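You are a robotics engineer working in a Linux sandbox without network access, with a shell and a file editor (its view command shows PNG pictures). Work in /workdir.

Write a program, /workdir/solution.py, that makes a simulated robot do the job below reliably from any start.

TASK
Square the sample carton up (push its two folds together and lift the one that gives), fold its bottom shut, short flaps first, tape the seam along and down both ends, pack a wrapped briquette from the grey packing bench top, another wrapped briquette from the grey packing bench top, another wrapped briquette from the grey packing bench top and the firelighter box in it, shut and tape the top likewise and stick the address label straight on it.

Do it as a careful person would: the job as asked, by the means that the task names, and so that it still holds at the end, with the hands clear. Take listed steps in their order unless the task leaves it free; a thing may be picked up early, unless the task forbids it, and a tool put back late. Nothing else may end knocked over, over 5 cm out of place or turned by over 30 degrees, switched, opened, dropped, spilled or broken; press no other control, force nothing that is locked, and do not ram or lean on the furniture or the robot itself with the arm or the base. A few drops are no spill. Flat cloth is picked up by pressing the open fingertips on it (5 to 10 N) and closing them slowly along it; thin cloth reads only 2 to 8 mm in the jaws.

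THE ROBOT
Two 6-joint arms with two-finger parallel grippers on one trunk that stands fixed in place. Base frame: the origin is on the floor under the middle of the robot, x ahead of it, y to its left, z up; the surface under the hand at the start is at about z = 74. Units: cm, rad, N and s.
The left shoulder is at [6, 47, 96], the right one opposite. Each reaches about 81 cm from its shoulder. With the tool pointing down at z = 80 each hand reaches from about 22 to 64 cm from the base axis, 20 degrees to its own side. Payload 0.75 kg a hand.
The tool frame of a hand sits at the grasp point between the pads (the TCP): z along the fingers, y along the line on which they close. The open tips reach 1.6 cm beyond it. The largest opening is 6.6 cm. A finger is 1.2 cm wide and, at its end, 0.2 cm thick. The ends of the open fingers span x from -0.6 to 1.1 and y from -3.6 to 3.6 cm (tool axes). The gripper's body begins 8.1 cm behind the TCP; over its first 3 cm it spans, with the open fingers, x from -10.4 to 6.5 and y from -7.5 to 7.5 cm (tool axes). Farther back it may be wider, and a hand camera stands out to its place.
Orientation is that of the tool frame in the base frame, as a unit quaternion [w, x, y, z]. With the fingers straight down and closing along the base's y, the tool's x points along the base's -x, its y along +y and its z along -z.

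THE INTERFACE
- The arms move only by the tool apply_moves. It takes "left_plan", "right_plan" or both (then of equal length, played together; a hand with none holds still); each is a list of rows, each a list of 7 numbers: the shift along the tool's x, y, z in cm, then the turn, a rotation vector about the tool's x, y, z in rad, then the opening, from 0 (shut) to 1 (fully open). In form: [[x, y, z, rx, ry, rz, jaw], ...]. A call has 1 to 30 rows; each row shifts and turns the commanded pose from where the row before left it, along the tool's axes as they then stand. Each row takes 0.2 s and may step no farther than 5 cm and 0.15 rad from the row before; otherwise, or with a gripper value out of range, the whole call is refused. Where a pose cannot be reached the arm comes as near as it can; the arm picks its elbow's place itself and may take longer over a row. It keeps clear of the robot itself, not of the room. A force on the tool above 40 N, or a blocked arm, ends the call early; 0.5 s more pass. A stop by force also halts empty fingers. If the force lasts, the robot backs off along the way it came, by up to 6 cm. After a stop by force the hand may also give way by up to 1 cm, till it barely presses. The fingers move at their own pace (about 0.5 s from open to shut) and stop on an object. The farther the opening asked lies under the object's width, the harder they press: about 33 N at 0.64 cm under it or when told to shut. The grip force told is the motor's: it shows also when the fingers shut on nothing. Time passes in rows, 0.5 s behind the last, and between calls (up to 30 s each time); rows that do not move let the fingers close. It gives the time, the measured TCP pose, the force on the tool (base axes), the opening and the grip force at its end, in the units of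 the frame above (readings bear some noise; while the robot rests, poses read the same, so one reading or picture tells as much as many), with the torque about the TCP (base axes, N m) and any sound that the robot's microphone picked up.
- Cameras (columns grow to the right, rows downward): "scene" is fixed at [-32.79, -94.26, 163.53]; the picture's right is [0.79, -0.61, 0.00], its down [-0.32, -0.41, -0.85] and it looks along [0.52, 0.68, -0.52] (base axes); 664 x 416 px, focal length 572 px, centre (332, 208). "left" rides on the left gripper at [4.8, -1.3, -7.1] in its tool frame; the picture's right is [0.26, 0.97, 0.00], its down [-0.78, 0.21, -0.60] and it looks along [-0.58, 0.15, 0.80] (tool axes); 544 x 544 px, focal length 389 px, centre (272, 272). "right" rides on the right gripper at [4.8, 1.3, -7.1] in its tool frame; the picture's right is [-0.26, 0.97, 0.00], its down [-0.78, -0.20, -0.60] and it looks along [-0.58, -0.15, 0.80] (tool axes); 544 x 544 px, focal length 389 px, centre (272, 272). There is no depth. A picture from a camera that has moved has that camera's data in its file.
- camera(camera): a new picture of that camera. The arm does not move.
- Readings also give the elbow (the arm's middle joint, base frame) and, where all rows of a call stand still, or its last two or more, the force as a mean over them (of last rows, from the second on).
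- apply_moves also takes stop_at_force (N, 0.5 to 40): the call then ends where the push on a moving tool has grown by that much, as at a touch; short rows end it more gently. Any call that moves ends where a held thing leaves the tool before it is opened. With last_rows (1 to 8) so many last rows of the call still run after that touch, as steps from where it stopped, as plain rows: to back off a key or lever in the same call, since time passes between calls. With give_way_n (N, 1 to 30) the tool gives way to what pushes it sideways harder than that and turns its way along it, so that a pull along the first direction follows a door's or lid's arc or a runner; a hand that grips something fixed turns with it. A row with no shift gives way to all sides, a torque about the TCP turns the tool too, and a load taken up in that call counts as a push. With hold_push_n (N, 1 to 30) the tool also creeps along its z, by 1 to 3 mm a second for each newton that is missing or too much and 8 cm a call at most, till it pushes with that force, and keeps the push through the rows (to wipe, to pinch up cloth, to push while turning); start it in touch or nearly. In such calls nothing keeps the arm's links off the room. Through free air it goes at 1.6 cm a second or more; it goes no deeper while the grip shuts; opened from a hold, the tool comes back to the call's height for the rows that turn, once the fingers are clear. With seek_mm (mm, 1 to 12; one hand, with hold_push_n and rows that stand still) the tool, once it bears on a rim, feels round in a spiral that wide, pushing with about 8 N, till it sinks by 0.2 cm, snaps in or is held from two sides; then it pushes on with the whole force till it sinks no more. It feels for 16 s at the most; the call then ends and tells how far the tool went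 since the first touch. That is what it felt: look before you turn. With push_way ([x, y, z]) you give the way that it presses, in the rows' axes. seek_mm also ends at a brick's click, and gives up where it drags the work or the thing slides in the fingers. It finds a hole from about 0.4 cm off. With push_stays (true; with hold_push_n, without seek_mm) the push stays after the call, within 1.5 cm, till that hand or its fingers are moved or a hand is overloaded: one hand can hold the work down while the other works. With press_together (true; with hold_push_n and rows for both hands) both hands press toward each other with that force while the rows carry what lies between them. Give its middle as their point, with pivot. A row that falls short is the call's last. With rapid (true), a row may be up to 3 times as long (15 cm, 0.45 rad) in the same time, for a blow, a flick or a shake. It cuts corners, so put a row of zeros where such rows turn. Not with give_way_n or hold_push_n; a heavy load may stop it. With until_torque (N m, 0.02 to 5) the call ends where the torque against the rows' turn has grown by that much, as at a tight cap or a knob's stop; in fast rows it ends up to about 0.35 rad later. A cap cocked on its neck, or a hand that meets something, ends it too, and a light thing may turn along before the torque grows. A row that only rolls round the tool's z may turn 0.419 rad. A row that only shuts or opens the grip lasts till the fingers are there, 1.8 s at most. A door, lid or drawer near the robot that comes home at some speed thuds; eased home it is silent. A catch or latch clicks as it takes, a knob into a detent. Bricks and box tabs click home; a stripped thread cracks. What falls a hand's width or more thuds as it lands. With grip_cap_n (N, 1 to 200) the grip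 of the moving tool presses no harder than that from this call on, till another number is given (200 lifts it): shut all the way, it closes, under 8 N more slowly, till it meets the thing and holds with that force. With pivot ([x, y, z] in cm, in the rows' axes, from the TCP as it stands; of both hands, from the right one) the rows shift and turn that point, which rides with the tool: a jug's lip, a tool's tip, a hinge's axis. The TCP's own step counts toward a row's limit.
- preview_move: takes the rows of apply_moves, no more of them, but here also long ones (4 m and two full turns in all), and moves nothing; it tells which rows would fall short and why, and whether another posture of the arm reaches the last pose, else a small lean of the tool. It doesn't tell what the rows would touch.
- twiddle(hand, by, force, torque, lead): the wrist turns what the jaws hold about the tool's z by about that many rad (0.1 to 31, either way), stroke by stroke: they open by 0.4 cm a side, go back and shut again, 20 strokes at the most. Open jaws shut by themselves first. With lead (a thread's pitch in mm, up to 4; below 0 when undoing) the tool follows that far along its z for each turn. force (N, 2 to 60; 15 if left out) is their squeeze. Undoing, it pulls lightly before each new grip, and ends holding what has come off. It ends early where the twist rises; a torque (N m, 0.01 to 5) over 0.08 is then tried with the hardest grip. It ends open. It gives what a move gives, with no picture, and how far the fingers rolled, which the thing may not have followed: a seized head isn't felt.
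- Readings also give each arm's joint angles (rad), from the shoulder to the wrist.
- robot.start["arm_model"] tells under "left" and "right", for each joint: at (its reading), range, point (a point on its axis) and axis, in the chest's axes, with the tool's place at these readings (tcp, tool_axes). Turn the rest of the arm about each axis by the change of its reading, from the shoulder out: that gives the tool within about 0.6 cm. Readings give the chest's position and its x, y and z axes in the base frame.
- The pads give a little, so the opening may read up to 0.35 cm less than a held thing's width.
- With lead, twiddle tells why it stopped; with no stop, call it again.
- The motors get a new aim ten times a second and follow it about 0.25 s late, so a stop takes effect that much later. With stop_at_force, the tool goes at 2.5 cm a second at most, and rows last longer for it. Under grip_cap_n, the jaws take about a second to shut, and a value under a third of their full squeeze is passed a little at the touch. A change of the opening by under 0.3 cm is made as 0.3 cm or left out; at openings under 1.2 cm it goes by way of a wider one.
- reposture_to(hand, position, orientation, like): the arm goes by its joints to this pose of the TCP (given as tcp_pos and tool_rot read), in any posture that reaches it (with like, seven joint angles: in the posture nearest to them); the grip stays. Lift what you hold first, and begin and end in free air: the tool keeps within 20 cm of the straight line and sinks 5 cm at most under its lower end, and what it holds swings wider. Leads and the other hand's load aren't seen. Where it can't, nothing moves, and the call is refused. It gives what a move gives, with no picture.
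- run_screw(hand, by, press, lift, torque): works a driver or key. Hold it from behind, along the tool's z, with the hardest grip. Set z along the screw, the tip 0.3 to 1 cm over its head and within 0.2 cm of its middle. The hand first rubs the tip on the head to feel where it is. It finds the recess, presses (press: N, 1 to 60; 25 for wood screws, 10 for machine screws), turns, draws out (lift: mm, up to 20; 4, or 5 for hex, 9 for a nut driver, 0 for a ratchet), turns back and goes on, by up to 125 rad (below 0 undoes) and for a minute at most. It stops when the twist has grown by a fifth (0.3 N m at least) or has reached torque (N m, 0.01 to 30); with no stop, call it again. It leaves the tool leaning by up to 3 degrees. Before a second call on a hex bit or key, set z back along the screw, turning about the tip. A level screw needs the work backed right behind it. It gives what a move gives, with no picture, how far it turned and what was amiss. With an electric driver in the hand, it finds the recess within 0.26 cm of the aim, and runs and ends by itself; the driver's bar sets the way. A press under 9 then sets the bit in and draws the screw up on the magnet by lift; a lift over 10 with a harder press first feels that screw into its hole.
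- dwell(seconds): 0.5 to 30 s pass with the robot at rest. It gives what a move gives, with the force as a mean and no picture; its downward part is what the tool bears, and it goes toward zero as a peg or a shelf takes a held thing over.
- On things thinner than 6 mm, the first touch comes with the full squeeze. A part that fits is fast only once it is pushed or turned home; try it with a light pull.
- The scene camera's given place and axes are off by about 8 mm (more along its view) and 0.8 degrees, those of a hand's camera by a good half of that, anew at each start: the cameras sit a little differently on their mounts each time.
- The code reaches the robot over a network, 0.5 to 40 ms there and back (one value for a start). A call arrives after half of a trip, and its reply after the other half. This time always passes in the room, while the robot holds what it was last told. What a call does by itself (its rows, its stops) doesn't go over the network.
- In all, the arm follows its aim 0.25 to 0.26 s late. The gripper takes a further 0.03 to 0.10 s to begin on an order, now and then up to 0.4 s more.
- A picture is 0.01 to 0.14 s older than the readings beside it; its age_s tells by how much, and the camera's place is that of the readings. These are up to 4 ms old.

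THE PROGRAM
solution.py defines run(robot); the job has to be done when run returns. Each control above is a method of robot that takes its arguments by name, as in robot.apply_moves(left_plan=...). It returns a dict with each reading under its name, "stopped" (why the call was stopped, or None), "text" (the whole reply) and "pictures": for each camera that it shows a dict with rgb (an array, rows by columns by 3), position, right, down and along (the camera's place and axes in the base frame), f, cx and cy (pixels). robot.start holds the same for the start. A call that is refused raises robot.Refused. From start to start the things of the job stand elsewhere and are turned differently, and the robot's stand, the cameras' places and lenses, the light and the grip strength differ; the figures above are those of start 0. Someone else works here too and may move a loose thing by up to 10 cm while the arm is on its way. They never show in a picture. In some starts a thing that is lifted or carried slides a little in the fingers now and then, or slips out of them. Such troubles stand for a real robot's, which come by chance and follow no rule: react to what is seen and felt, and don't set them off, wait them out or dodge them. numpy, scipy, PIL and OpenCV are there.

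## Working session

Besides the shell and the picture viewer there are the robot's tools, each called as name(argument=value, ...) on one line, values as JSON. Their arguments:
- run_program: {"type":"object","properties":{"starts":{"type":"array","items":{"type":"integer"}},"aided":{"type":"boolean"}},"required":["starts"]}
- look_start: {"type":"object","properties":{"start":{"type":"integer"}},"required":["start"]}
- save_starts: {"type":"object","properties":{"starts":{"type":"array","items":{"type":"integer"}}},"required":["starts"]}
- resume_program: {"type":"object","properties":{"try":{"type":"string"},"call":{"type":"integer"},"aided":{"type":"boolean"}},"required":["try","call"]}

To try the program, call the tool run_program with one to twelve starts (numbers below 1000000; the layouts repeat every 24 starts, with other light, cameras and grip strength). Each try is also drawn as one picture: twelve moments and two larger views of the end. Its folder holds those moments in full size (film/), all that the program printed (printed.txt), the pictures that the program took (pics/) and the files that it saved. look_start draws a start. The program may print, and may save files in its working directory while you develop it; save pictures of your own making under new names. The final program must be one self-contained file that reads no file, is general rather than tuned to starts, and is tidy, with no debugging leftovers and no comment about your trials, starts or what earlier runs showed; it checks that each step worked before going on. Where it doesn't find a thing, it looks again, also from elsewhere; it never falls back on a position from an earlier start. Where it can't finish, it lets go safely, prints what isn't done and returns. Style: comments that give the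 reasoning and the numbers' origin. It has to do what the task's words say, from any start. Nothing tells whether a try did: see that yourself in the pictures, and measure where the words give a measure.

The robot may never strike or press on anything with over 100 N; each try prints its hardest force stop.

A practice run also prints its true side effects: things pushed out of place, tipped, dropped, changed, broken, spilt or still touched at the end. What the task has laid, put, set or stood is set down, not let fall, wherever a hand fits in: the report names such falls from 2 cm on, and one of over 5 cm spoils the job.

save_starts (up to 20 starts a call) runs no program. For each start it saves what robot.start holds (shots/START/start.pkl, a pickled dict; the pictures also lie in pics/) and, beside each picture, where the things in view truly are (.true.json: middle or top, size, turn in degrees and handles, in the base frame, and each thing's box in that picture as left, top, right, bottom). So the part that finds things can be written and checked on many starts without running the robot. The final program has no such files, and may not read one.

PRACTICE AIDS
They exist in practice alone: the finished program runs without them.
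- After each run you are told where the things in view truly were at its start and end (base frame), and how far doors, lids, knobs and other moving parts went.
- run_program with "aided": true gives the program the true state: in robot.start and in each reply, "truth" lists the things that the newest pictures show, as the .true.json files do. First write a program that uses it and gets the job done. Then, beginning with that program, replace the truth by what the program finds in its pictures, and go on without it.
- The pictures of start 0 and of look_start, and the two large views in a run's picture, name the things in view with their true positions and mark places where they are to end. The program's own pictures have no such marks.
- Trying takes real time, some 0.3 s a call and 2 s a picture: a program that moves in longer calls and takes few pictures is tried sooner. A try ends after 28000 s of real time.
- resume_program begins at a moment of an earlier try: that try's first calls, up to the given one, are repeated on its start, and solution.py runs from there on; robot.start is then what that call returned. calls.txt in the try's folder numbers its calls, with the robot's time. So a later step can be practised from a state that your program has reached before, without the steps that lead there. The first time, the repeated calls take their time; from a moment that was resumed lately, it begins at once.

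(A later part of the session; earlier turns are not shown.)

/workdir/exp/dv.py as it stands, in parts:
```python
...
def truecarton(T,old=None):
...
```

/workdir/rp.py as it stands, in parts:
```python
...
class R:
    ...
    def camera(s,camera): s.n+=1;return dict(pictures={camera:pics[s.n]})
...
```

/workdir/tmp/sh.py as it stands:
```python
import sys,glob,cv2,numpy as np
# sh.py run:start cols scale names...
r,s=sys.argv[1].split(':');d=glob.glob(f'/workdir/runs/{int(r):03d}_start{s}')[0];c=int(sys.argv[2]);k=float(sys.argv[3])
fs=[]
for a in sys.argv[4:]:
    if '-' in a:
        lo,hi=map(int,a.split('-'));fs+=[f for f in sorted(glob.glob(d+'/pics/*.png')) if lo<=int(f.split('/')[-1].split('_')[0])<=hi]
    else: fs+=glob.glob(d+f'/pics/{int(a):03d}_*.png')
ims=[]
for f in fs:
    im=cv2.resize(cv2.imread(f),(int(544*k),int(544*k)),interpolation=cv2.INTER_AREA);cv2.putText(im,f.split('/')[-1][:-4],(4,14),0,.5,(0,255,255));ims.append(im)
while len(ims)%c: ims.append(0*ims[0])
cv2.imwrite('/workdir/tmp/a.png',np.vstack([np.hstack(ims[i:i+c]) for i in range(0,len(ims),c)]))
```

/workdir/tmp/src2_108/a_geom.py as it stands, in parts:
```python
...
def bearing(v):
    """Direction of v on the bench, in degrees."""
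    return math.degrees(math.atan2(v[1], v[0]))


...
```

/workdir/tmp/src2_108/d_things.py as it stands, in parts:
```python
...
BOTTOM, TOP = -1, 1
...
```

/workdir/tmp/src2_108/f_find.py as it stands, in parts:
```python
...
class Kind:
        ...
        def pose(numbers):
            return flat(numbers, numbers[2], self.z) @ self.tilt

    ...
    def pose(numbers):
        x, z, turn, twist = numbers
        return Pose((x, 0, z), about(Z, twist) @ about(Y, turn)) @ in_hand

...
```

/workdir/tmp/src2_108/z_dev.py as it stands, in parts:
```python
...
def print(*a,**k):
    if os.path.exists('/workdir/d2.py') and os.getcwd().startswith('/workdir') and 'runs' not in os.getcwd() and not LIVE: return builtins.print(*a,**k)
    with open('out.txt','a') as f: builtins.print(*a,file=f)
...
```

```bash
cd /workdir && sed -n 1,395p src2/j_job.py
```

```text
# ----------------------------------------------------------------------------------------------
# The job, step by step. Each step begins from what is seen, so that it can be tried again.
# ----------------------------------------------------------------------------------------------

def apart(a, b):
    """How far two poses of the carton are apart: the shift plus the swing of its ends."""
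    return norm((a.p - b.p)[:2]) + 15 * norm(a.x - b.x)


def turns(start, goal):
    return norm(goal.x - start.x) > .05


def sliding(start, goal, count=9):
    """Poses along the carton's straight way over the bench."""
    turn = bearing(goal.x) - bearing(start.x)
    return [Pose(start.p + t * (goal.p - start.p), about(Z, t * turn) @ start.R)
            for t in np.linspace(0, 1, count)]


ATTEMPTS = 5
SQUARING_LEANS = [(12,), (20,), (28,), (40,)]  # the flatter, the farther the right hand reaches


class Job(Handler):
    """The steps. Each raises Trouble if it cannot be done, or if its check fails."""

    def __init__(self, robot):
        super().__init__(robot)
        self.squaring_place = None
        self.spot = None  # where the carton stands to be folded, taped and packed
        self.gun_home = None
        self.packed = []
        self.label_taken = False
        self.laying = None  # while a hand has the label: that hand, and its two ways

    # -- making room

    def standing(self, up, spot=None):
        """The carton's pose at the work spot. Bottom up, it stands on its open top flaps."""
        spot = spot or self.spot
        return Pose(spot.p + (LID if up == TOP else LONG_HINGE + FLAP) * Z, axes(up * Z, x=spot.x))

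    def choose_spot(self):
        """The work spot. At its best the seam points at the right shoulder, since that arm is stiff
        only lengthwise."""
        best, fixed = flat((37, 19), 63), self.boxes("carton", "robot", *GOODS)
        swing = vec(*product(range(-12, 13, 2), range(-14, 15, 2), (3, 7)))

        def worth(spot):
            plate = (spot @ (-28, 4.5, 0))[0] - PLATE  # where the gun's roll comes at the near end
            reach = [most - norm((spot.p - self.arms[hand].shoulder)[:2])  # for folding the flaps
                     for hand, most in zip(HANDS, (44.5, 78.5))]
            room = min(plate, *reach, box_distance(spot @ swing, fixed).min(), 3)
            return room - .02 * apart(spot, best)

        self.spot = max((flat((x, y), degrees) for x in range(max(34, int(self.front) + 10), 42)
                         for y in range(10, 29) for degrees in range(63, 73, 3)), key=worth)

    def flat_room(self, poses):
        """The room round the flat carton at each pose. It passes under the robot's plate."""
        points = vec(*product(np.linspace(-18.5, 18.5, 11), [0], np.linspace(-12.7, 12.7, 9)))
        return box_distance(np.array([pose @ points for pose in poses]),
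                            self.boxes("carton", "robot", *GOODS)).min(1)

    def slides(self, start, goal):
        """Whether the flat carton keeps 0.8 cm to all things on its way, or what it has now."""
        room = self.flat_room(sliding(start, goal))
        return room.min() > min(room[0] - .1, .8)

    def squaring_room(self, pose, beat):
        """The room to square the carton at a pose, not worked out in full if under `beat`."""
        carton = self.carton.at(pose)
        room = box_distance(carton.skewed(90).points(), self.boxes("carton", *GOODS)).min() - .7
        if room > beat:
            most, how = self.roomiest(SQUARING_LEANS, partial(squaring_ways, carton), 1,
                                      beat, touch=("bench",), ignore=("carton", *GOODS))
            room = min(room, most, 0 if how == SQUARING_LEANS[-1] else 9)  # that is a last resort
        return room

    def squaring_route(self):
        """Poses from where the flat carton lies to the nearest place where it can be squared."""
        now = self.carton.pose
        # From these bearings both hands can take it on from there.
        bearings = [b for b in (bearing(now.x), 67, 74, 81, 88) if 58 < b < 98]
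        room = self.squaring_room(now, -1) if bearing(now.x) in bearings else -1
        most, best = (room + .9, [now]) if room > -.4 else (-.3, None)
        places = [flat_carton(*place).pose for place in product(
            range(max(33, int(self.front) + 9), 40), range(11, 35), bearings)]
        # Before it is turned it may be slid off what is in its way, into the right hand's reach.
        vias = [Pose((x, y, now.p[2]), now.R) for x in range(29, 45, 3) for y in range(14, 41, 3)]
        vias = [via for via in [now] + vias
                if norm((via @ (-15, 0, -10) - self.arms["right"].shoulder)[:2]) < 69]
        for place in sorted(places, key=lambda place: apart(place, now)):
            if most >= 1.3:
                break
            if self.flat_room([place])[0] < .8 or (room := self.squaring_room(place, most)) <= most:
                continue
            for via in sorted(vias if turns(now, place) else [now],
                              key=lambda via: 2 * apart(via, now) + apart(via, place)):
                if self.slides(via, place) and self.slides(now, via):
                    most = room + .2
                    best = [now, place] if apart(via, now) < 1.5 else [now, via, place]
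                    break
        return best

    def clear(self, keep_out):
        """Move the goods out of the given boxes."""
        for name in sorted(GOODS, key=lambda name: self.things[name].p[1]):
            spheres = KINDS[name].spheres
            if (box_distance(self.things[name] @ spheres[:, :3], keep_out) < spheres[:, 3]).any():
                self.see(name, self.nearer_hand(name))
                self.shift(name, self.places(name, self.things[name].p, keep_out))

    def drag(self, goal):
        """Slide the flat carton under the fingertips, as far as they get in one go.

        Turning it takes both hands, far apart.
        """
        now = self.carton.pose

        def way(hand, along, across, degrees, roll):
            spot = along * self.arms[hand].side, .9, across
            points = [pose @ spot for pose in sliding(now, goal, 5)]
            how = bearing(points[2] - self.arms[hand].shoulder), degrees, roll
            pull = 3 * unit(points[-1] - points[0])  # against the bench's friction
            first, last, press = points[0], points[-1], -8 * Z
            return [poke(first + 4 * Z, *how), poke(first, *how), poke(first, *how, press),
                    *[poke(p, *how, pull + press) for p in points],
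                    poke(last, *how, press), poke(last, *how), poke(last + 4 * Z, *how)]

        def options(*alongs):
            return product(alongs, (0, -5, 5, -10, 10), (10, 25, 40), (0, 90, -90))

        try:
            if turns(now, goal):
                hows = self.choose_pair("turn the carton", options(15), way, .7,
                                        poke=("carton", "bench"))
                ways = {hand: way(hand, *hows[hand]) for hand in HANDS}
            else:
                ways = self.plan("slide the carton", options(0, 5),
                                 lambda *how: {"left": way("left", *how)}, .7,
                                 poke=("carton", "bench"))
        except Trouble:
            if apart(now, goal) < 5:
                raise
            return self.drag(sliding(now, goal)[5])
        self.begin(ways)
        self.note_carton(*map(self.carton.at, sliding(goal, now, 4)))
        self.go(step=.7, **{hand: way[1:-3] for hand, way in ways.items()})
        # The soft arms stop short; aiming beyond by as much again brings them there.
        ends = {}
        for hand, way in ways.items():
            beyond = way[-4].pose + np.clip(self.lag(hand), -1, 1) * vec(1.5, 1.5, 0)
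            ends[hand] = [Aim(beyond, 0, way[-4].push[:3])] * 3 + way[-3:]
        self.go(step=.7, **ends)

    def make_room(self):
        """Set the goods aside and slide the flat carton, till there is room to square it."""
        self.gun_home = self.gun_home or self.things["tape gun"]
        self.choose_spot()
        for _ in range(6):
            self.see_carton()
            route = self.squaring_route()
            if not route and norm(self.things["tape gun"].p - self.gun_home.p) < 4:
                self.pick_gun(aside=8)  # it goes back to its own place after its first use
                self.put("left", self.held["left"][2])
                route = self.squaring_route()
            if not route:
                raise Trouble("there is no place to square the carton")
            swept = sum(map(sliding, route, route[1:]), route)
            self.clear([block(pose, (-20, -1, -14), (20, 9, 14)) for pose in swept]
                       + [block(route[-1], (-24, -1, -6), (28, 9, 6)),  # for the squaring hands
                          block(self.spot, (-14, -15, 0), (14, 15, 9)),
                          block(self.spot, (-19, -5, 0), (19, 5, 9)),  # for the hands' cameras
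                          block(self.gun_home, (-9, -9, -3), (25, 11, 3))])
            if len(route) == 1:
                self.squaring_place = route[0]
                return
            self.drag(route[1])
        raise Trouble("the flat carton does not slide to its place")

    # -- the carton

    def square(self):
        """Open the flat carton into a tube. Within 10 degrees, its flaps square it fully."""
        self.see_carton()
        if 50 < self.carton.skew < 80 and apart(self.carton.pose, self.squaring_place) > 4:
            # It has sprung out of the hands, and is open enough to be lifted back.
            self.carry(self.squaring_place + (self.carton.pose.p - self.squaring_place.p) * Z)
        if self.carton.skew < 80:
            before = self.carton
            ways = self.plan("square the carton", SQUARING_LEANS, partial(squaring_ways, before),
                             1, -.6, touch=("bench",), ignore=("carton",))
            self.begin(ways)
            self.note_carton(*[before.skewed(skew) for skew in (88, 60, 30, 2)])
            # Three seconds at the stop let the creases set.
            self.go(step=.8, rest=15, **{hand: way[1:-5] for hand, way in ways.items()})
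            self.go(step=.8, **{hand: way[-5:] for hand, way in ways.items()})
            self.see_carton()
        if self.carton.skew < 80:
            raise Trouble("the carton does not stay square")

    def carry(self, goal):
        """Lift the carton between both hands, and set it down in another pose."""
        carton, up = self.carton, round(goal.z[2])
        if carton.up == up:
            degrees = 0
            askews = (0, 30, -30, 55, -55) if up else (45, -45, 30, -30, 20, -20, 0)
            options = [(90 * up - 90 + askew, slope, slope) for askew in askews
                       for slope in (30, 20, 45 if up else 50)]
        elif carton.up:
            degrees = -180
            options = product((20, 0, 45, -20, 32, 10, 60), (-40, -25, -50), (40, 28, 50, 18))
        else:  # fingertips that stand askew to the creases keep the open tube from racking
            degrees = 90
            askews = vec(45, 30, -30, 0, -45, -60) - 90 * round(carton.pose.y[2])
            options = product(askews, (35, 20, 50), (20, 5, -20))
        options = list(options)
        for higher in (0, 4):  # higher up, the grippers clear the robot's plate
            way = partial(turning_way, carton, goal, degrees, higher)
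            with contextlib.suppress(Trouble):
                hows = self.choose_pair("lift it", options, way, need=-.5, ignore=("carton",))
                break
        else:
            raise Trouble("there is no room to lift the carton")
        ways = {hand: way(hand, *hows[hand]) for hand in HANDS}
        self.begin(ways)
        toppled = [carton.at(Pose(self.spot.p + (WIDTH / 2 + BOARD) * Z, goal.R @ about(X, roll)))
                   for roll in (90, -90) if degrees and up == TOP]
        self.note_carton(carton.at(goal), carton, *toppled)
        self.go(step=1, **{hand: way[1:] for hand, way in ways.items()})
        self.see_carton()

    def stand(self, up):
        """See that the carton stands at the work spot with this end up."""
        self.see_carton()
        if self.carton.up != up or apart(self.carton.pose, self.spot) > 3:
            self.recover()
            if up == TOP and self.carton.pose.y[2] > .5:  # it fell halfway through its turn
                self.stand(BOTTOM)
            self.carry(self.standing(up))
        if self.carton.up != up or apart(self.carton.pose, self.spot) > 5:
            raise Trouble("the carton does not stand where it was set")

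    def bend(self, flaps, degrees):
        """Note the angle that some upper flaps should now have."""
        carton = copy.deepcopy(self.carton)
        carton.flaps[carton.up][list(flaps)] = degrees
        self.note_carton(carton)

    def fold_short(self, end):
        """Fold the short flaps in and crease them.

        If they spring back to under 79 degrees, their sides bar the long flaps. To stay that far
        in they need a bend to 135 degrees, held for a while, or a sharper one.
        """
        def way(hand, *how):
            return short_flap_way(self.carton, 1 if hand == "left" else 3, *how)

        self.stand(end)
        options = product((125, 117, 109, 102), (135, -135, 110, -110))
        hows = self.choose_pair("fold the short flaps", options, way, 1, -1, ignore=("carton",))
        self.follow({hand: way(hand, *hows[hand]) for hand in HANDS}, step=.7)
        self.bend((1, 3), 54)
        self.see_carton()
        if min(self.carton.flaps[end][1::2]) < 30:
            raise Trouble("a short flap has stayed up")
        for i in (1, 3):
            self.crease(i)

    def crease(self, i):
        # The empty carton's flaps are pinched right against their walls. Over the goods they dip
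        # only so far, and are held there instead.
        empty = self.carton.up == BOTTOM
        stages = [(.5, 7, OPEN), (.5, 3.5, OPEN), (1.5, 1.5, OPEN)]
        stages += ([(1.5, -3.8, OPEN), (.8, -3.8, 3), (.15, -3.8, 0)] if empty else
                   [(1.5, -2, OPEN), (-.2, -3.7, OPEN)])
        ways = self.plan("crease a flap", [(1,), (-1,)],
                         lambda way_round: {"left": crease_way(self.carton, i, way_round, stages)},
                         need=-.5, ignore=("carton",))
        self.follow(ways, step=.7, rest=4)
        for seconds in (1,) if empty else (20, 20):
            self.wait(seconds)
        self.go(step=.7, left=ways["left"][-2:0:-1] + ways["left"][1::-1])
        self.bend([i], 84)

    def long_flaps(self):
        """The numbers of the long flaps: the one toward the robot, then the far one."""
        return (2, 0) if self.carton.pose.y @ self.carton.lid.y > 0 else (0, 2)

    def backing(self, i):
        """The right hand's way that sets its fingertips against a long wall."""
        wall, lid = self.carton.flap(self.carton.up, i, 0), self.carton.lid

        def ways(along, depth, turn, degrees, roll):
            toward = bearing(lid.x) + turn * np.sign(wall.y @ lid.y)
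            return {"right": [poke(wall @ (0, -.8 - out, -depth) + along * lid.x,
                                   toward, degrees, roll, force * wall.y)
                              for out, force in ((1.8, 0), (0, .1))]}

        options = product((-5.5, -7.5, -9.3), (2, 1), (35, 50, 25, 15), (55, 70, 45, 35), (90, -90))
        return self.plan("back the carton", options, ways, .1, -1, poke=("carton",))["right"]

    def holding_down(self, i):
        """The right hand's way that presses the carton on the bench by an upright long flap."""
        return self.plan("hold the carton down", product((42, 47, 52, 58), (5.8, 6.3), (0, 180)),
                         lambda *how: {"right": pinch_way(self.carton, i, *how)},
                         .5, -1, touch=("carton",))["right"]

    def swing_long(self, i, goal, seconds, steady):
        """The left hand swings a long flap to `goal` degrees; the right goes the way `steady`.

        The crease takes 6 to 9 N, under which the arms give way by centimetres. So the force is
        sent along with each aim, and corrected by how far the hand lags.
        """
        carton, way, across = self.carton, np.sign(goal), self.carton.lid.y

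        def ways(*how):
            return {"left": hook_way(carton, i, goal, *how), "right": steady[-1]}

        options = product((0, 20, -20, 35, -35, 50, -50), (0, 180))
        how = self.choose("fold a long flap", options, ways, .7, -1.5, touch=("carton",))
        whole = hook_way(carton, i, goal, *how)
        self.follow({"right": steady}, step=.7)
        self.follow({"left": whole[:3]})
        self.bend([i], .58 * goal)
        aim, extra, more, done, first = whole[2], np.zeros(3), 0, 0, carton.flaps[carton.up][i]
        count = math.ceil(abs(goal - first) / 8)
        for _ in range(2 * count + 4):
            done += norm(self.lag("left")) < 1.1
            if done > count + 1:
                self.wait(seconds)
                break
            extra += self.needed_force("left", 15) - aim.push[:3]
            degrees = np.interp(done, (0, count), (first, goal))
            aim = hook(carton, i, way, degrees, *how, min(4 * done, 7))
            aim.push[:3] += extra
            # Held down, the carton gets most of the counterforce from the bench.
            more = np.clip(more + .7 * self.lag("right") @ across, -4, 4)
            counter = (more - (.9 if way > 0 else .3) * aim.push[:3] @ across) * across
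            self.go(step=.7, left=aim, right=Aim(steady[-1].pose, 0, steady[-1].push[:3] + counter))
        self.go(step=.7, left=whole[-1], right=steady[-1])
        self.go(step=.7, right=steady[::-1])

    def fold_long(self, end):
        """Held flat for 25 s, a long flap springs back only to 52 degrees. From 45 degrees on, one
        open hand can press both down."""
        self.stand(end)
        near, far = self.long_flaps()
        for i, steady in ((far, self.holding_down), (near, self.backing)):
            if self.carton.flaps[end][i] < 44:
                self.swing_long(i, 92, 25, steady(2 - i))
                self.see_carton()
            if self.carton.flaps[end][i] < 44:
                raise Trouble("a long flap has not folded")

    def open_top(self):
        """The gripper fits into the carton only with its mount out over a long wall."""
        self.stand(TOP)
        far = self.long_flaps()[1]
        self.swing_long(far, -75, 3, self.holding_down(2 - far))
        self.see_carton()
        if self.carton.flaps[TOP][far] > -28:
            raise Trouble("the far flap has not opened out")

    # -- taping

    def hold_seam(self):
        """Press both long flaps down with the right hand's open fingers, at the seam's near end."""
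        lid = self.carton.lid

        def ways(degrees):
            R = lean(lid.x, degrees)
            stages = (9, OPEN, 0), (3, OPEN, 5), (0, 4.6, 10), (0, 4.6, 17)
            return {"right": [Aim(placed(R, HEEL, lid @ (-8, 0, up)), gap, -force * Z)
                              for up, gap, force in stages]}

        self.follow(self.plan("hold the flaps", [(48,), (52,)], ways, ignore=("carton",)), step=.7)
        self.bend((0, 2), 90)
        if norm(self.lag("right")) > 2:
            raise Trouble("the flaps do not go down")

    def hold_side(self):
        """Press the carton on the bench beside the gun's lane, lest the roller push it away."""
        lid = self.carton.lid

        def ways(along, turn, degrees, roll):
            toward = bearing(lid.x) + turn
            return {"right": [poke(lid @ (along, -6.2, up), toward, degrees, roll, -force * Z)
                              for up, force in ((3.5, 0), (.5, 0), (.5, 19))]}

        options = [*product((-4, -6, -8), (55, 45, 38, 32), (40, 50, 57), (0, 25, -25)),
```

```bash
cd /workdir && python3 tmp/sh.py 108:219 4 .6 176-271; sed -n 1,150p src2/h_ways.py
```

```text
# ----------------------------------------------------------------------------------------------
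# Ways of the hands on the carton. All angles are in degrees.
# ----------------------------------------------------------------------------------------------

BALL = FINGER[0, :3] * vec(1, 0, 1)  # the middle of the shut fingertips' round end
TOE, HEEL = vec(-.3, 0, 1.6), vec(.8, 0, 1.6)  # the tips' edges; the heel is on the camera's side


def lean(toward, degrees):
    """Tool axes with the fingers leaning from straight down, and the camera underneath."""
    return axes(toward * sin(degrees) - Z * cos(degrees), y=np.cross(Z, toward))


def poke(point, toward, degrees, roll, force=(0, 0, 0)):
    """The aim that has the shut fingertips at a point.

    Hard presses are made with the tips edge-on: pressed flatwise, a thin tip catches in the card.
    """
    return Aim(placed(lean(heading(toward), degrees) @ about(Z, roll), BALL, point), 0, force)


def squaring_ways(carton, right_lean):
    """Each hand sets both fingertips against a fold; the right fold is the one that gives.

    The fingers taper by 20 degrees. Leaning by more, the left ones bear on the lower layer of card
    and leave the upper one free to rise. The creases keep only a little over half of a bend, so
    the carton is then rocked onto its lower crease and pushed on to its stop at 135 degrees.
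    Each stage is the skew, then (along, up, lean) for each hand.
    """
    def rocked(skew, rock, left, right, spare=.2):
        rise = skew - rock
        return (skew, (LENGTH * (cos(rock) - .5) + spare, LENGTH * sin(rock) + .2, left),
                (-LENGTH / 2 - WIDTH * cos(rise) - spare, WIDTH * sin(rise) - .7, right))

    fold, up = LENGTH / 2 + WIDTH / 2 * cos(carton.skew), max(WIDTH * sin(carton.skew) - .7, -.2)
    stop = (fold + .6, -.15, 0)
    stages = [(180, (fold + .9, 5, 0), (-fold - 1.2, up + 5, 0)), (180, stop, (-fold - 1.2, up, 0)),
              (5, stop, (-16, -.2, 0)), (20, stop, (-14.9, 6, 0)), (36, stop, (-13.9, 9.5, 0)),
              rocked(53, 12, 30, 18), rocked(80, 26, 40, 22), rocked(100, 34, 48, 28),
              rocked(116, 38, 48, 35), rocked(126, 41, 50, 40),
              *[rocked(90 + rock, rock, 52, 45) for rock in (44, 51, 41, 25)],
              rocked(100, 10, 50, 40), rocked(92, 2, 50, 40, 2.5), rocked(98, 8, 50, 40, 4)]
    stages = [stage for stage in stages if stage[0] > 1.3 * carton.skew]
    if carton.skew > 40:  # half open already: it has to be squeezed before it can be rocked
        stages.insert(2, rocked(carton.skew + 12, 0, 30, 18))
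    middle, x = flat(carton.pose.p, 0).p + .35 * Z, carton.pose.x
    return {hand: [Aim(placed(lean(-side * x, max(tilt, first)), TOE,
                              middle + along * x + up * Z), OPEN)
                   for along, up, tilt in (stage[side] for stage in stages)]
            for hand, side, first in zip(HANDS, (1, -1), (23, right_lean))}


def turning_way(carton, goal, degrees, higher, hand, askew, first, last):
    """One hand's part in lifting the carton between its short walls and rolling it to `goal`.

    The open fingertips press with 10 N, enough for the packed carton's 4.5 N. They stand `askew`
    round from the walls' level, and rock on the wall from the `first` slope to the `last`, which
    keeps the hand above the bench at both ends.
    """
    side, start, up = 1 if hand == "left" else -1, carton.pose, about(X, askew) @ Z
    rest, outline = rotvec(goal.R @ (start.R @ about(X, degrees)).T), carton.at(Pose()).points()

    def hold(pose, t, out=0.0, force=0):
        slope = first + (last - first) * t
        R = axes(-side * X * cos(slope) - up * sin(slope), x=-up)
        on_wall = placed(R, TOE if slope > 0 else HEEL, side * (LENGTH / 2 + BOARD + out) * X)
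        return Aim(pose @ on_wall, OPEN, -side * force * pose.x)

    way = [hold(start, 0, 2.5), hold(start, 0), hold(start, 0, force=10)]
    for t in np.linspace(0, 1, max(abs(degrees) // 15, 2) + 1):
        pose = Pose(start.p + (goal.p - start.p) * t,
                    rot(rest * t) @ start.R @ about(X, degrees * t))
        lift = BENCH + 1.7 - (pose @ outline)[:, 2].min()
        if abs(degrees) > 90:  # the gripper's mount swings through underneath
            lift = max(lift, BENCH + 14 * min(1, 1.5 - t) - pose.p[2])
        way.append(hold(pose + (lift + higher * sin(180 * t)) * Z, t, force=10))
    return way + [hold(goal, 1, force=10), hold(goal, 1), hold(goal, 1, 2.5)]


def short_flap_way(carton, i, most, roll):
    """Push a short flap in, halfway up, and follow it back. The hand steepens as the flap dips."""
    inward, flaps = bearing(carton.wall(i)[0].y), carton.flaps[carton.up]
    if flaps[i] > 30 > flaps[4 - i]:  # only the other one is still up, so this hand backs the wall
        return [poke(carton.flap(carton.up, i, 0) @ (0, -.8 - out, -1.5), inward, 50, roll)
                for out in (2, *[0] * 11, 2)]
    way = [poke(carton.flap(carton.up, i, a) @ (0, -.8, 4), inward,
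                np.interp(a, (0, most), (50, 151 - most)), roll)
           for a in (-25, 0, 20, 45, 70, 90, 101, most, 101, 90, 70, 50)]
    return way + [way[-1].pose.back(4) + 3 * Z]


def crease_way(carton, i, way_round, stages):
    """The jaws astride a short wall, the inner one on its flap. Stages: (inward, up, opening).

    Leaning by 11 degrees lifts the gripper's mount over the long flap.
    """
    frame = carton.wall(i)[0]
    R = axes(-Z, y=way_round * frame.y) @ about(Y, -11)
    crease = frame.p + SHORT_HINGE * Z - 1.6 * unit(R[:, 0] * vec(1, 1, 0))
    return [Aim(placed(R, (TOE + HEEL) / 2, crease + inward * frame.y + up * Z), gap)
            for inward, up, gap in stages]


def hook(carton, i, way, degrees, slant, roll, force=0):
    """The shut fingers lie over a long flap's edge to draw it in (way 1) or out (-1).

    They meet an upright flap with their slope, so that part of the force goes down into the bench
    and the light carton does not slide. `slant` turns them in that slope's plane.
    """
    ahead, bent = way * carton.wall(i)[0].y, way * degrees
    slope = min(np.interp(bent, (-24, 0, 50, 90), (20, 38, 38, 22)), 38 if way > 0 else 25)
    tilt, between = slope - 20, max(slope - bent, 0)  # the fingers taper by 20 degrees
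    R = about(ahead * cos(slope) - Z * sin(slope), slant) @ lean(-ahead, tilt) @ about(Z, roll)
    flap = carton.flap(carton.up, i, degrees)
    off = .65 + (FLAP - 5.8) * math.tan(math.radians(min(between, 52)))
    point = flap @ (0, -BOARD / 2 - way * off, 5.8) - 5.5 * carton.pose.x  # where both hands reach
    normal = way * flap.y * cos(between) - flap.z * sin(between)
    return Aim(placed(R, BALL, point), 0, force * normal)


def hook_way(carton, i, goal, slant, roll):
    now, way = carton.flaps[carton.up][i], np.sign(goal)
    aims = [hook(carton, i, way, a, slant, roll) for a in np.linspace(now, goal, 9)]
    behind = aims[0].pose - 1.8 * way * carton.wall(i)[0].y
    return [Aim(behind + 4 * Z, 0), behind, *aims, aims[-1].pose + 8 * Z]


def pinch_way(carton, i, degrees, height, roll):
    """The jaws take a long flap, across from where `hook` meets the other, and press it down."""
    flap, x = carton.flap(carton.up, i), carton.pose.x
    R = axes(x * sin(degrees) - flap.z * cos(degrees), y=np.cross(flap.z, x)) @ about(Z, roll)
    return [Aim(placed(R, BALL, flap @ (0, -BOARD / 2, height + up) - 5.5 * x), gap, -force * Z)
            for up, gap, force in ((5, 4, 0), (0, 4, 0), (0, 4, 0), *[(0, 0, 0)] * 4, (0, 0, 20))]


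def packing_ways(lid, n, hold, way_round):
    """The goods go side by side across the floor, which leaves the short flaps room to dip.

    Upright, the gripper's rail fits only over the middle 6 cm. So the two ends are filled first,
    with the hand rolled. Stages: (along, up from the bench, roll).
    """
    along, up, roll = ((7.8, 3.2, 33), (-7.8, 3.2, -33), (3.1, 2.6, 8), (-2.4, 2.3, -4))[n]
    part = .7 if n < 2 else 1
    stages = [(part * along, 20, part * roll), (part * along, up + 3.6, part * roll),
              *[(along, up + more, roll) for more in (2.4, 1.2, 0)]]
    poses = [Pose((along, 0, up - 2 * LID), about(Y, -roll) @ about(Z, way_round))
             for along, up, roll in stages]
    return {"left": [Aim(lid @ pose @ hold.pose, 0) for pose in poses]}
```

View /workdir/tmp/a.png

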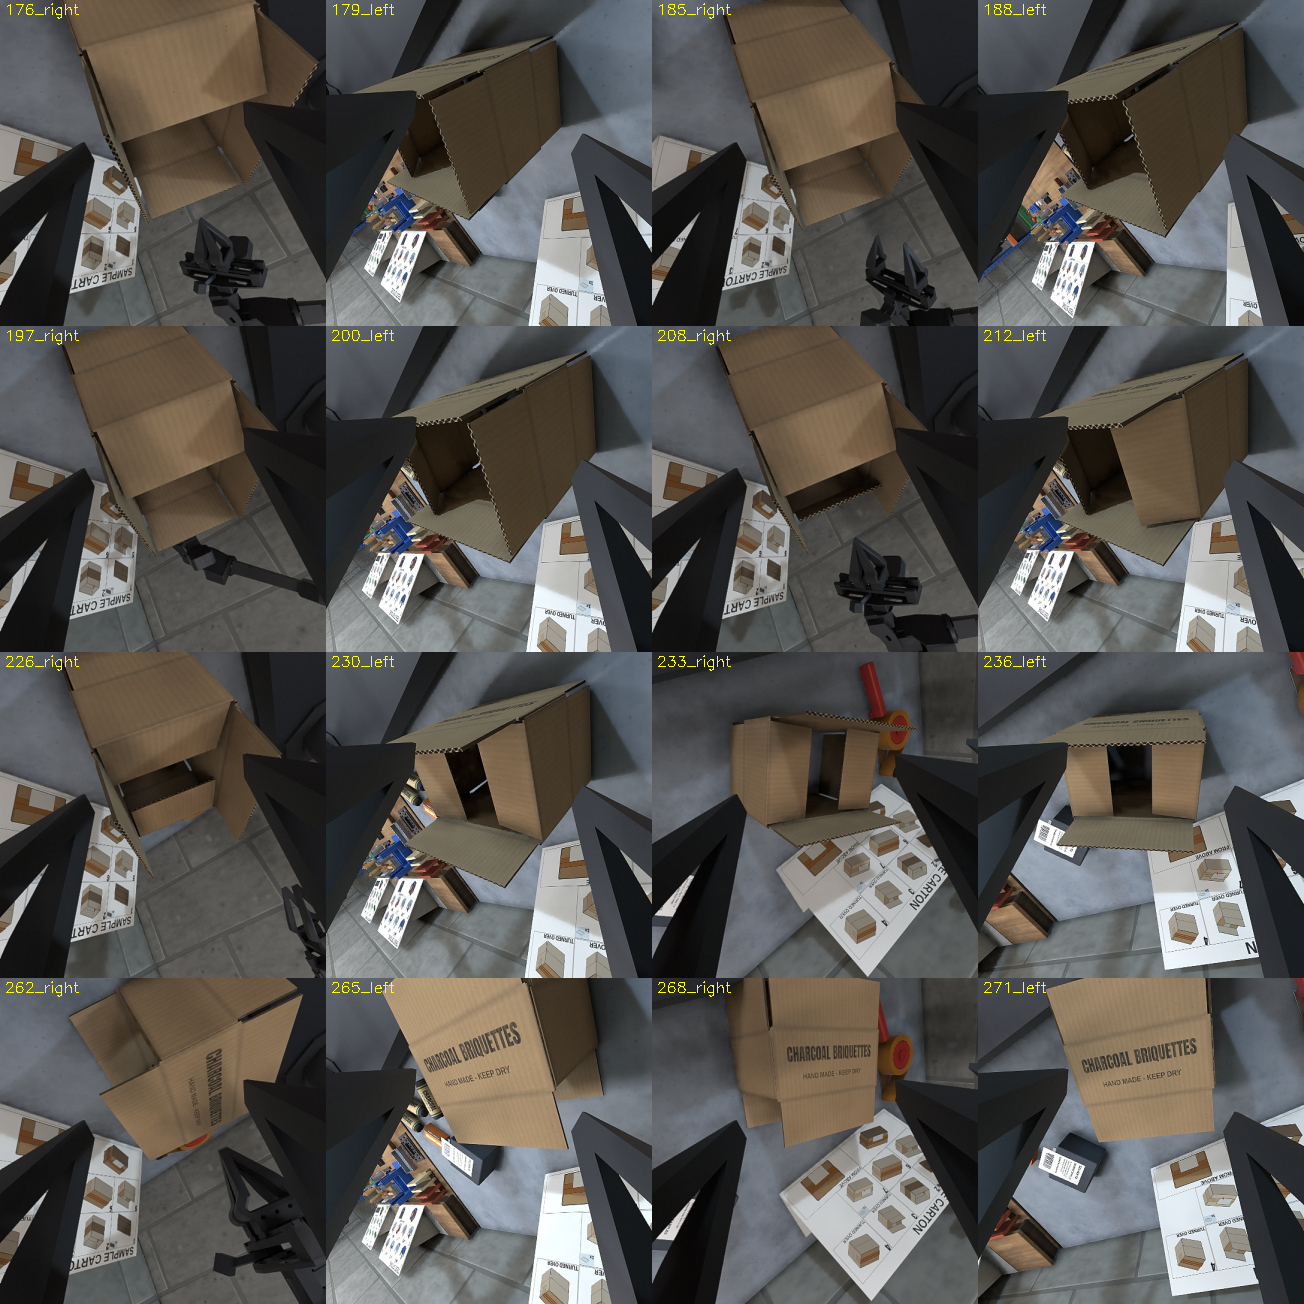

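```bash
cd /workdir && cat src2/z_dev.py; cat exp/dv.py | head -60
```

```text
# ---- development hooks (never part of the final file)
import pickle, time, copy, itertools, functools
np.set_printoptions(precision=2, suppress=True, linewidth=170)
import builtins,os
def print(*a,**k):
    if os.path.exists('/workdir/d2.py') and os.getcwd().startswith('/workdir') and 'runs' not in os.getcwd() and not LIVE: return builtins.print(*a,**k)
    with open('out.txt','a') as f: builtins.print(*a,file=f)
LIVE=[];Arm.steepest=90;Arm.haven=None
def plain(o):
    if isinstance(o,Pose): return ('Pose',o.p,o.R)
    if type(o).__name__ in globals() and hasattr(o,'__dict__') and type(o).__module__==Pose.__module__: return ('Obj',type(o).__name__,plain(o.__dict__))
    if isinstance(o,dict): return {k:plain(v) for k,v in o.items()}
    if isinstance(o,(list,tuple)): return type(o)(plain(v) for v in o)
    return copy.deepcopy(o)
def unplain(o):
    if isinstance(o,tuple) and len(o)==3 and isinstance(o[0],str):
        if o[0]=='Pose': return Pose(o[1],o[2])
        if o[0]=='Obj':
            x=object.__new__(globals()[o[1]]);x.__dict__.update(unplain(o[2]));return x
    if isinstance(o,dict): return {k:unplain(v) for k,v in o.items()}
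    if isinstance(o,(list,tuple)): return type(o)(unplain(v) for v in o)
    return o
class Spy:
    def __init__(s,robot):
        s._r=robot;s.start=robot.start;s.Refused=robot.Refused;s.n=0;s.log=[];s.pics=[];s.states={};s.job=None;s.truth={};s.verbose=True
        s.take(robot.start)
    def take(s,r):
        s.fresh={}
        for t in r.get('truth') or []: s.fresh.setdefault(t['name'].replace('sample carton ',''),t)
        s.truth.update(s.fresh)
    def __getattr__(s,name):
        def call(**kw):
            r=getattr(s._r,name)(**kw);s.n+=1;j=s.job
            s.states[s.n]=plain({k:v for k,v in j.__dict__.items() if k not in("roll_gun",'robot','reply','views','shots')})
            if name=='camera':
                pic=dict(r['pictures'][kw['camera']]);s.take(r)
                pic.update(cam=kw['camera'],n=s.n,truth=r.get('truth'),read={k:v for k,v in j.reply.items() if k not in('pictures','truth','text','arm_model')});s.pics.append(pic)
            else:
                s.log.append((s.n,name,{k:v for k,v in r.items() if k not in('pictures','truth','text')}))
                extra={k:v for k,v in r.items() if not k.startswith(('left_','right_','chest')) and k not in('t','text','truth','pictures','stopped') and 'allow' not in k and 'stop' not in k}
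                for h in HANDS:
                    if h+'_plan' in kw and (s.verbose or r['stopped'] or extra):
                        a=j.arms[h];m=a.tool(np.delete(r[h+'_joint angles'],2));c=a.tool()
                        print(f'#{s.n} {h[0]}',c.p.round(1),'d',(m.p-c.p).round(1),'r%.1f'%np.degrees(norm(rotvec(m.R.T@c.R))),'F',np.round(r[h+'_ft_force']),'g',r[h+'_finger_gap'],(r['stopped'] or '')[:90],extra or '')
                if name=='reposture_to' and s.n>2: print(f'#{s.n} reposture',kw['hand'],np.array(j.reply[kw['hand']+'_joint angles'])-kw['like'])
            return r
        return call
def angles(j,*cams):
    s=j.robot;T={}
    for c in cams: s.camera(camera=c);T.update(s.fresh)
    if not cams: T=s.fresh
    s.last=T
    d={''.join(w[0] for w in k.split()[:2]):t['now'] for k,t in T.items() if 'now' in t}
    w=d.pop('bw',None);w=None if w is None else round(180-w,1);w=d.pop('lw',w);w=d.pop('rw',w)
    print('   #%d wall'%s.n,w,' '.join(f'{k}={v:.0f}' for k,v in sorted(d.items(),key=lambda kv:kv[0][::-1])),*[(t.get('centre',t.get('top')),t.get('yaw'),t.get('tilt')) for k,t in T.items() if k in('sample carton',)])
STATE=None
def run(robot):
    LIVE.append(1);spy=Spy(robot);j=spy.job=globals().get('Job',Mover)(spy)
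    try:
        if STATE:
            spy.n=STATE[0];j.__dict__.update(unplain(STATE[1]))
            if 'left_tcp_pos' not in j.reply: j.reply=spy.dwell(seconds=.5)
        main(j)
    except BaseException:
        import traceback;print(traceback.format_exc());raise
    finally: pickle.dump(dict(log=spy.log,pics=spy.pics,states=spy.states),open('log.pkl','wb'))
def usecal(j,st=18):
    C={18:(([.12,.1,-.3,.07,.72,2.3],[.14,.03,-.18]),([.39,.06,.18,-1.08,-.07,1.4],[.13,-.1,-.18]))}[st]
    for h,c in zip(HANDS,C): j.arms[h].offset=np.radians(c[0]);j.arms[h].shift=vec(*c[1])
NAMES=('front','left','back','right')
def truecarton(T,old=None):
    sk=[T[k]['now'] if k!='back wall' else 180-T[k]['now'] for k in('left wall','right wall','back wall') if k in T]
    C=Carton(Pose(),np.mean(sk) if sk else old.skew if old else 90);A=[];B=[];DA=[];DB=[]
    for i,k in enumerate(NAMES):
        f=C.wall(i)[0];w=T.get(k+' wall' if i else 'sample carton')
        if w: A.append(f.p-.15*f.y);B.append(w['centre'])
        if w and i: DA.append(-Z);DB.append(w['axis'])
        for e,n in((BOTTOM,'bottom'),(TOP,'top')):
            t=T.get(f'{k} {n} flap');C.flaps[e][i]=t['now'] if t else np.nan
            if t: g=C.flap(e,i);A+=[g.p-.15*f.y,g.p-.15*f.y+3.8*g.z];B+=[t['pivot'],t['centre']];DA.append(-g.x);DB.append(t['axis'])
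    A=np.array(A);B=np.array(B,float)
    R=Rotation.align_vectors(np.vstack([B-B.mean(0),5*np.array(DB)]),np.vstack([A-A.mean(0),5*np.array(DA)]))[0].as_matrix()
    C.pose=Pose(B.mean(0)-R@A.mean(0),R);return C
def why(j,ways,touch=(),ignore=(),poke=()):
    rows=interpolate({h:j.aims(h,w) for h,w in ways.items()},2.5,.2);H={};out='';paths=j.rate(ways,99)[1]
    for h,(P,R,g,_) in rows.items():
        Q=paths[h];low=JOINT_LOW.copy();low[2]=ELBOW_OFFSET+.3;m=np.minimum(Q-low,JOINT_HIGH-Q);k=np.unravel_index(m.argmin(),m.shape)
        out+=f' {h[0]}/{len(Q)}:'+(f' joint{k[1]} r{k[0]} {20*m.min():.1f};' if m.min()<.05 else '')+(f' wrist {wrist_room(Q):.1f};' if wrist_room(Q)<1 else '');c,r=H[h]=j.hull(h,Q,g)
        for n,b in j.world.items():
            if n in ignore: continue
            d=box_distance(c,b)-r
            if n=='robot': d[:,:ARM]-=1.7
            if n in touch: d[:,:FINGERS]=99;d[:,FINGERS+len(BODY)+9:]=99
            if n in poke: d[:,[0,len(FINGER)]]=99
            k=np.unravel_index(d.argmin(),d.shape)
            if d.min()<1: out+=f' {n} r{k[0]} s{k[1]} {d.min():.1f};'
    if len(H)==2:
        (c,r),(c2,r2)=H['left'],H['right'];d=norm(c[:,:,None]-c2[:,None])-r[:,None]-r2-1;k=np.unravel_index(d.argmin(),d.shape)
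        if d.min()<1: out+=f' apart {[int(v) for v in k]} {d.min():.1f}'
    return out
ALLWHY=0
def reason(e):
    tb=e.__traceback__;o=' <'
    while tb:
        f=tb.tb_frame;o+=f' {f.f_code.co_name}';L=f.f_locals
        if f.f_code.co_name=='go' and 'Q' in L and 'cannot reach' in str(e):
            Q=L['Q'];low=JOINT_LOW.copy();low[2]=ELBOW_OFFSET+.1;m=np.minimum(Q-low,JOINT_HIGH-Q);k=np.unravel_index(m.argmin(),m.shape);o+=f' joint{k[1]}={Q[k]:.2f} r{k[0]}/{len(Q)}'
        if f.f_code.co_name=='roll': o+=str(L['track'][-1])
        tb=tb.tb_next
    return o+'>'
def fl(v): return '['+' '.join('%.0f'%x for x in v)+']'
def f1(v): return '['+' '.join('%.1f'%x for x in v)+']'
class Job(Job):
    k=0;loud=1
    def shoot(s,hand):
        v=super().shoot(hand);s.robot.acc={**s.robot.__dict__.get('acc',{}),**s.robot.fresh};return v
    def choose(s,what,options,make,*a,**kw):
        options=list(options);kinds={k:v for k,v in kw.items() if k in('touch','poke','ignore')};quiet=what=='look' or GOODS[0] in kw.get('ignore',())
        try: o=super().choose(what,options,make,*a,**kw)
        except Trouble:
            if ALLWHY and what!='look':
                for o in options[:ALLWHY]: print('     ',[x for x in o if not isinstance(x,Aim)],why(s,make(*o),**kinds))
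            if not quiet and options: o=max(options,key=lambda o:s.rate(make(*o),**kinds)[0]);print('  NO ROOM',what,[x for x in o if not isinstance(x,Aim)],why(s,make(*o),**kinds))
            raise
        r=0 if quiet else s.rate(make(*o),**kinds)[0]
        if not quiet and (s.loud>1 or s.loud and r<-.3): print('  ',what,[x for x in o if not isinstance(x,Aim)],'%.1f'%r,why(s,make(*o),**kinds))
        return o
    def attempt(s,what,step,*a):
        def wrapped(*a):
```

```bash
cd /workdir && sed -n 60,140p exp/dv.py; cat src2/g_look.py | sed -n 60,160p
```

```text
        def wrapped(*a):
            try: return step(*a)
            except (Trouble,s.robot.Refused) as e: print('  !!',f'#{s.robot.n}',reason(e));raise
        return super().attempt(what,wrapped,*a)
    def see_carton(s):
        s.robot.acc={}
        try: return super().see_carton()
        finally:
            C=s.carton;t=''
            if any('flap' in k for k in s.robot.acc):
                T=truecarton(s.robot.acc,C);t='err '+f1([*(C.pose.p-T.pose.p),bearing(C.pose.x)-bearing(T.pose.x)])+' true %.0f '%T.skew+fl(T.flaps[C.up or 1])+(' TILT %.2f'%T.pose.z[2] if .02<abs(T.pose.z[2])<.999 else '')
            if s.loud: print(f'  #{s.robot.n} carton',f1([*C.pose.p[:2],bearing(C.pose.x)]),'%.0f'%C.skew,fl(C.flaps[C.up or 1]),'sh %.2f'%LAST[0],t)
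    def see(s,name,hand):
        super().see(name,hand);P=s.things[name];key={'tape gun':'red tape gun','label':'address label'}.get(name,name if 'box' in name else 'wrapped briquette')
        T=[t for t in (s.robot.pics[-1]['truth'] or []) if t['name']==key] if s.robot.pics else [];e=''
        if T: t=min(T,key=lambda t:norm(P.p-t['centre']));e='err '+f1([*(P.p-t.get('handles',[t['centre']])[0])[:2],(bearing(P.x)-t['yaw']+45)%90-45])
        if s.loud: print(f'  #{s.robot.n} {name}',f1([*P.p[:2],bearing(P.x)]),e)
    def stuck_label(s):
        r=super().stuck_label()
        if r: q=s.carton.lid.inv()@r;print(f'  #{s.robot.n} LABEL',f1([*q.p[:2],(bearing(q.x)+90)%180-90]))
        return r
LAST=[0]
_fc=fit_carton
def fit_carton(v,g):
    r=_fc(v,g);k=id(v[-1]);LAST[:]=[max(r[1],LAST[0]) if LAST[-1] is v[-1] else r[1],v[-1]];return r
_fg=fit_held_gun
def fit_held_gun(v,t,g):
    r=_fg(v,t,g);N=GUN_HOLD.pose.inv();r and print('   in hand',f1(r@GUN_ROLLER-N@GUN_ROLLER),f1(np.degrees(rotvec(r.R@N.R.T))));return r
UPTO=99;VERB=()
def main(j):
    S=j.steps()
    while j.k<min(len(S),UPTO):
        s=j.robot;s.verbose=j.k in VERB;s.states[s.n]=plain({k:v for k,v in j.__dict__.items() if k not in('robot','reply')})
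        if j.loud: print(f'== {j.k} {S[j.k][0]} @{s.n} t={j.reply["t"]}')
        if not j.attempt(*S[j.k]): print('GAVE UP');break
        j.k+=1
    if j.gun_home and UPTO>50: j.attempt('gun',j.return_gun)
    j.attempt('finish',j.finish)
    print('END',j.robot.n,j.reply['t'])
def trace(j,lid,tag=''):
    s=j.robot;s.camera(camera='scene');T=s.fresh;o=f'#{s.n} {tag}'
    t=T.get('red tape gun')
    if t and 'left' in j.held:
        W=j.where('left');a,b=W.inv()@t['handles'][0],W.inv()@t['centre'];N=GUN_HOLD.pose.inv()
        R=Rotation.align_vectors([b-a],[N.R@vec(9.34,1.7,0)])[0].as_matrix();G=lid.inv()@W@Pose(a,R@N.R)
        o+=' roller '+f1(G@GUN_ROLLER-1.15*Z)+' tilt %.0f'%np.degrees(np.arctan2(-G.x[0],-G.x[2]))+' inh '+f1(np.degrees(rotvec(R)))
    if any('flap' in k for k in T):
        C=truecarton(T,j.carton);o+=' C '+f1([*(lid.inv()@C.lid.p),bearing(C.pose.x)-bearing(lid.x)])+fl(C.flaps[C.up or 1])
    print(o,'F',fl(np.array(j.reply['left_ft_force'])@lid.R),'g%.2f'%j.opening('left'),j.heard)
def traced(cls):
    class T(cls):
        def go(s,step=2.,turn=.1,rest=0,**w):
            if s.k in TRACE and list(w)==['left'] and 'left' in s.held and s.arms['right'].push.any() and isinstance(w['left'],list):
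                heard='';lid=s.carton.lid
                for a in w['left']:
                    super().go(step,turn,rest,left=[a]);heard+=s.heard;G=lid.inv()@a.pose@s.held['left'][1].pose.inv()
                    trace(s,lid,f1((G@GUN_ROLLER-1.15*Z)[::2])+fl((a.push[:3]@lid.R)[::2]))
                s.heard=heard
            else: super().go(step,turn,rest,**w)
    return T
TRACE=();Job=traced(Job)
                roll = self.random.uniform(-150, 150)
                room, paths = self.rate(self.viewpoint(hand, at, eye, roll), 3)
                postures += list(paths[hand]) if room > 3 else []
        for _ in range(min(7, len(postures))):
            apart = norm((np.array(postures)[:, None] - chosen) * vec(2, 2, 2, 1, 1.5, .6))
            chosen.append(postures[apart.min(1).argmax()])
        del chosen[0]
        while chosen:
            with contextlib.suppress(Trouble):  # one posture less does no harm
                self.travel(hand, chosen.pop(norm(chosen - self.arms[hand].q).argmin()))
                self.wait(.5)
                views.append(self.shoot(hand))
        return views

    def survey(self):
        """Calibrate the arms on the flat carton, and find everything."""
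        # Till more is known, keep above all that may stand on the bench and before the leaflet.
        self.world["room"] = [block(Pose(), (x, y, 0), (150, 150, z)) for x, y, z in
                              ((0, -150, 88), (56, -150, 102), (75, -150, 200), (-50, 68, 200))]
        for hand in HANDS:
            if self.arms[hand].mount is None:
                mount = self.where(hand).inv() @ camera_pose(self.robot.start["pictures"][hand])
                self.arms[hand].mount = self.arms[hand].camera = mount
        for hand in HANDS:
            self.settle(hand)
        self.park("right")
        views = self.overview(37 + self.random.uniform(-2, 2))
        for arm in self.arms.values():  # the bench makes up the bluer half of these pictures
            tones = np.hstack([view.tones()[:2, view.free > 0] for view in views
                               if view.arm is arm])
            arm.cast = np.median(tones[:, tones[0] < np.median(tones[0])], axis=1)
        guess = find_flat_carton(views)
        for hand in HANDS[::-1]:
            views += self.circle(hand, vec(guess[0], guess[1], BENCH))
        self.note_carton(calibrate(list(self.arms.values()), views, guess))
        self.front, self.usable, fixed = find_room(views)
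        self.world.update(fixed)
        for name in KINDS:
            self.note(name, KINDS[name].find(views, self.free_cells(name)))
        for name in KINDS:
            if name not in self.things:
                self.seek(name)

    def note(self, name, pose):
        """Record where a thing lies on the bench, or with None that it is not there."""
        self.things.pop(name, None)
        self.world.pop(name, None)
        if pose is not None:
            self.things[name], self.world[name] = pose, KINDS[name].blocks(pose)

    def note_carton(self, carton, *instead):
        self.carton, self.carton_was, self.world["carton"] = carton, list(instead), carton.panels()

    def boxes(self, *but):
        return [box for name, boxes in self.world.items() if name not in ("bench", *but)
                for box in boxes]

    def free_cells(self, name, distance=1.5):
        return self.usable & away_from(self.boxes(name), distance)

    def seek(self, name):
        """Look for a thing all over the bench, then from other places."""
        for x in (40, 32):
            self.note(name, KINDS[name].find(self.overview(x), self.free_cells(name)))
            if name in self.things:
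                return
        raise Trouble(f"the {name} is not to be seen")

    def see(self, name, hand):
        """Look at a thing again: it may have rolled, or someone may have moved it."""
        for height, radius in ((27, 13), (41, 24)) if name in self.things else ():
            p = self.things[name].p
            view = self.look(hand, p, p + height * Z + 8 * unit(self.arms[hand].shoulder - p))
            near = norm((MAP - p)[..., :2]) < radius
            pose = KINDS[name].find([view], self.free_cells(name) & near)
            if pose is not None:
                return self.note(name, pose)
        return self.seek(name)

    def see_carton(self):
        """Look at the carton from both ends, and from higher up if it is not as expected."""
        lid, views, guesses = self.carton.lid, [], [self.carton] + self.carton_was
        busy = [hand for hand, arm in self.arms.items() if len(arm.load) or arm.push.any()]
        higher = 12 * (self.carton.skew < 9)  # flat, it takes up more of the picture

        def refit(guess):
            return fit_carton(views, swing_flaps(views, fit_carton(views, guess)[0]))

        for enough, *eyes in ((.7, (-28, -6, 17), (24, 11, 19)), (.5, (-26, 4, 30), (8, 14, 34))):
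            views += [self.look(hand, self.carton.pose.p, lid @ eye + higher * Z)
                      for hand, eye in zip(HANDS[::-1], eyes) if hand not in busy]
            for view in views:  # the wooden bench has the colour of card
                view.leave_out_right_of(MAP[self.usable, 1].min())
            fits = [refit(guess) for guess in guesses]
            if max(share for _, share in fits) < .7:
                fits += [refit(place_carton(views, guess)) for guess in guesses]
            carton, share = max(fits, key=lambda found: found[1] + .3 * shows_tape(views, found[0]))
            if share > enough:
                self.note_carton(carton)
                return views
        raise Trouble("the carton is not to be made out")
```

```bash
cd /workdir && cat > exp/o.py <<'E'
ATTEMPTS=3;UPTO=5;VERB=(3,)
def ct(j,tag):
    s=j.robot;T={}
    for c in ('scene',): s.camera(camera=c);T.update(s.fresh)
    if any('flap' in k for k in T):
        C=truecarton(T,j.carton);print(f'   T#{s.n}',tag,f1([*C.pose.p,bearing(C.pose.x)]),'z',np.round(C.pose.z,2),'%.0f'%C.skew,fl(C.flaps[BOTTOM]),fl(C.flaps[TOP]))
class Job(Job):
    def go(s,step=2.,turn=.1,rest=0,**w):
        if s.k==3 and step==.7 and all(isinstance(x,list) for x in w.values()):
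            n=len(list(w.values())[0])
            for i in range(n):
                super().go(step,turn,rest if i==n-1 else 0,**{h:x[i:i+1] for h,x in w.items()});ct(s,f'{i}')
        else: super().go(step,turn,rest,**w)
E
./m
```

```text
(no output)
```

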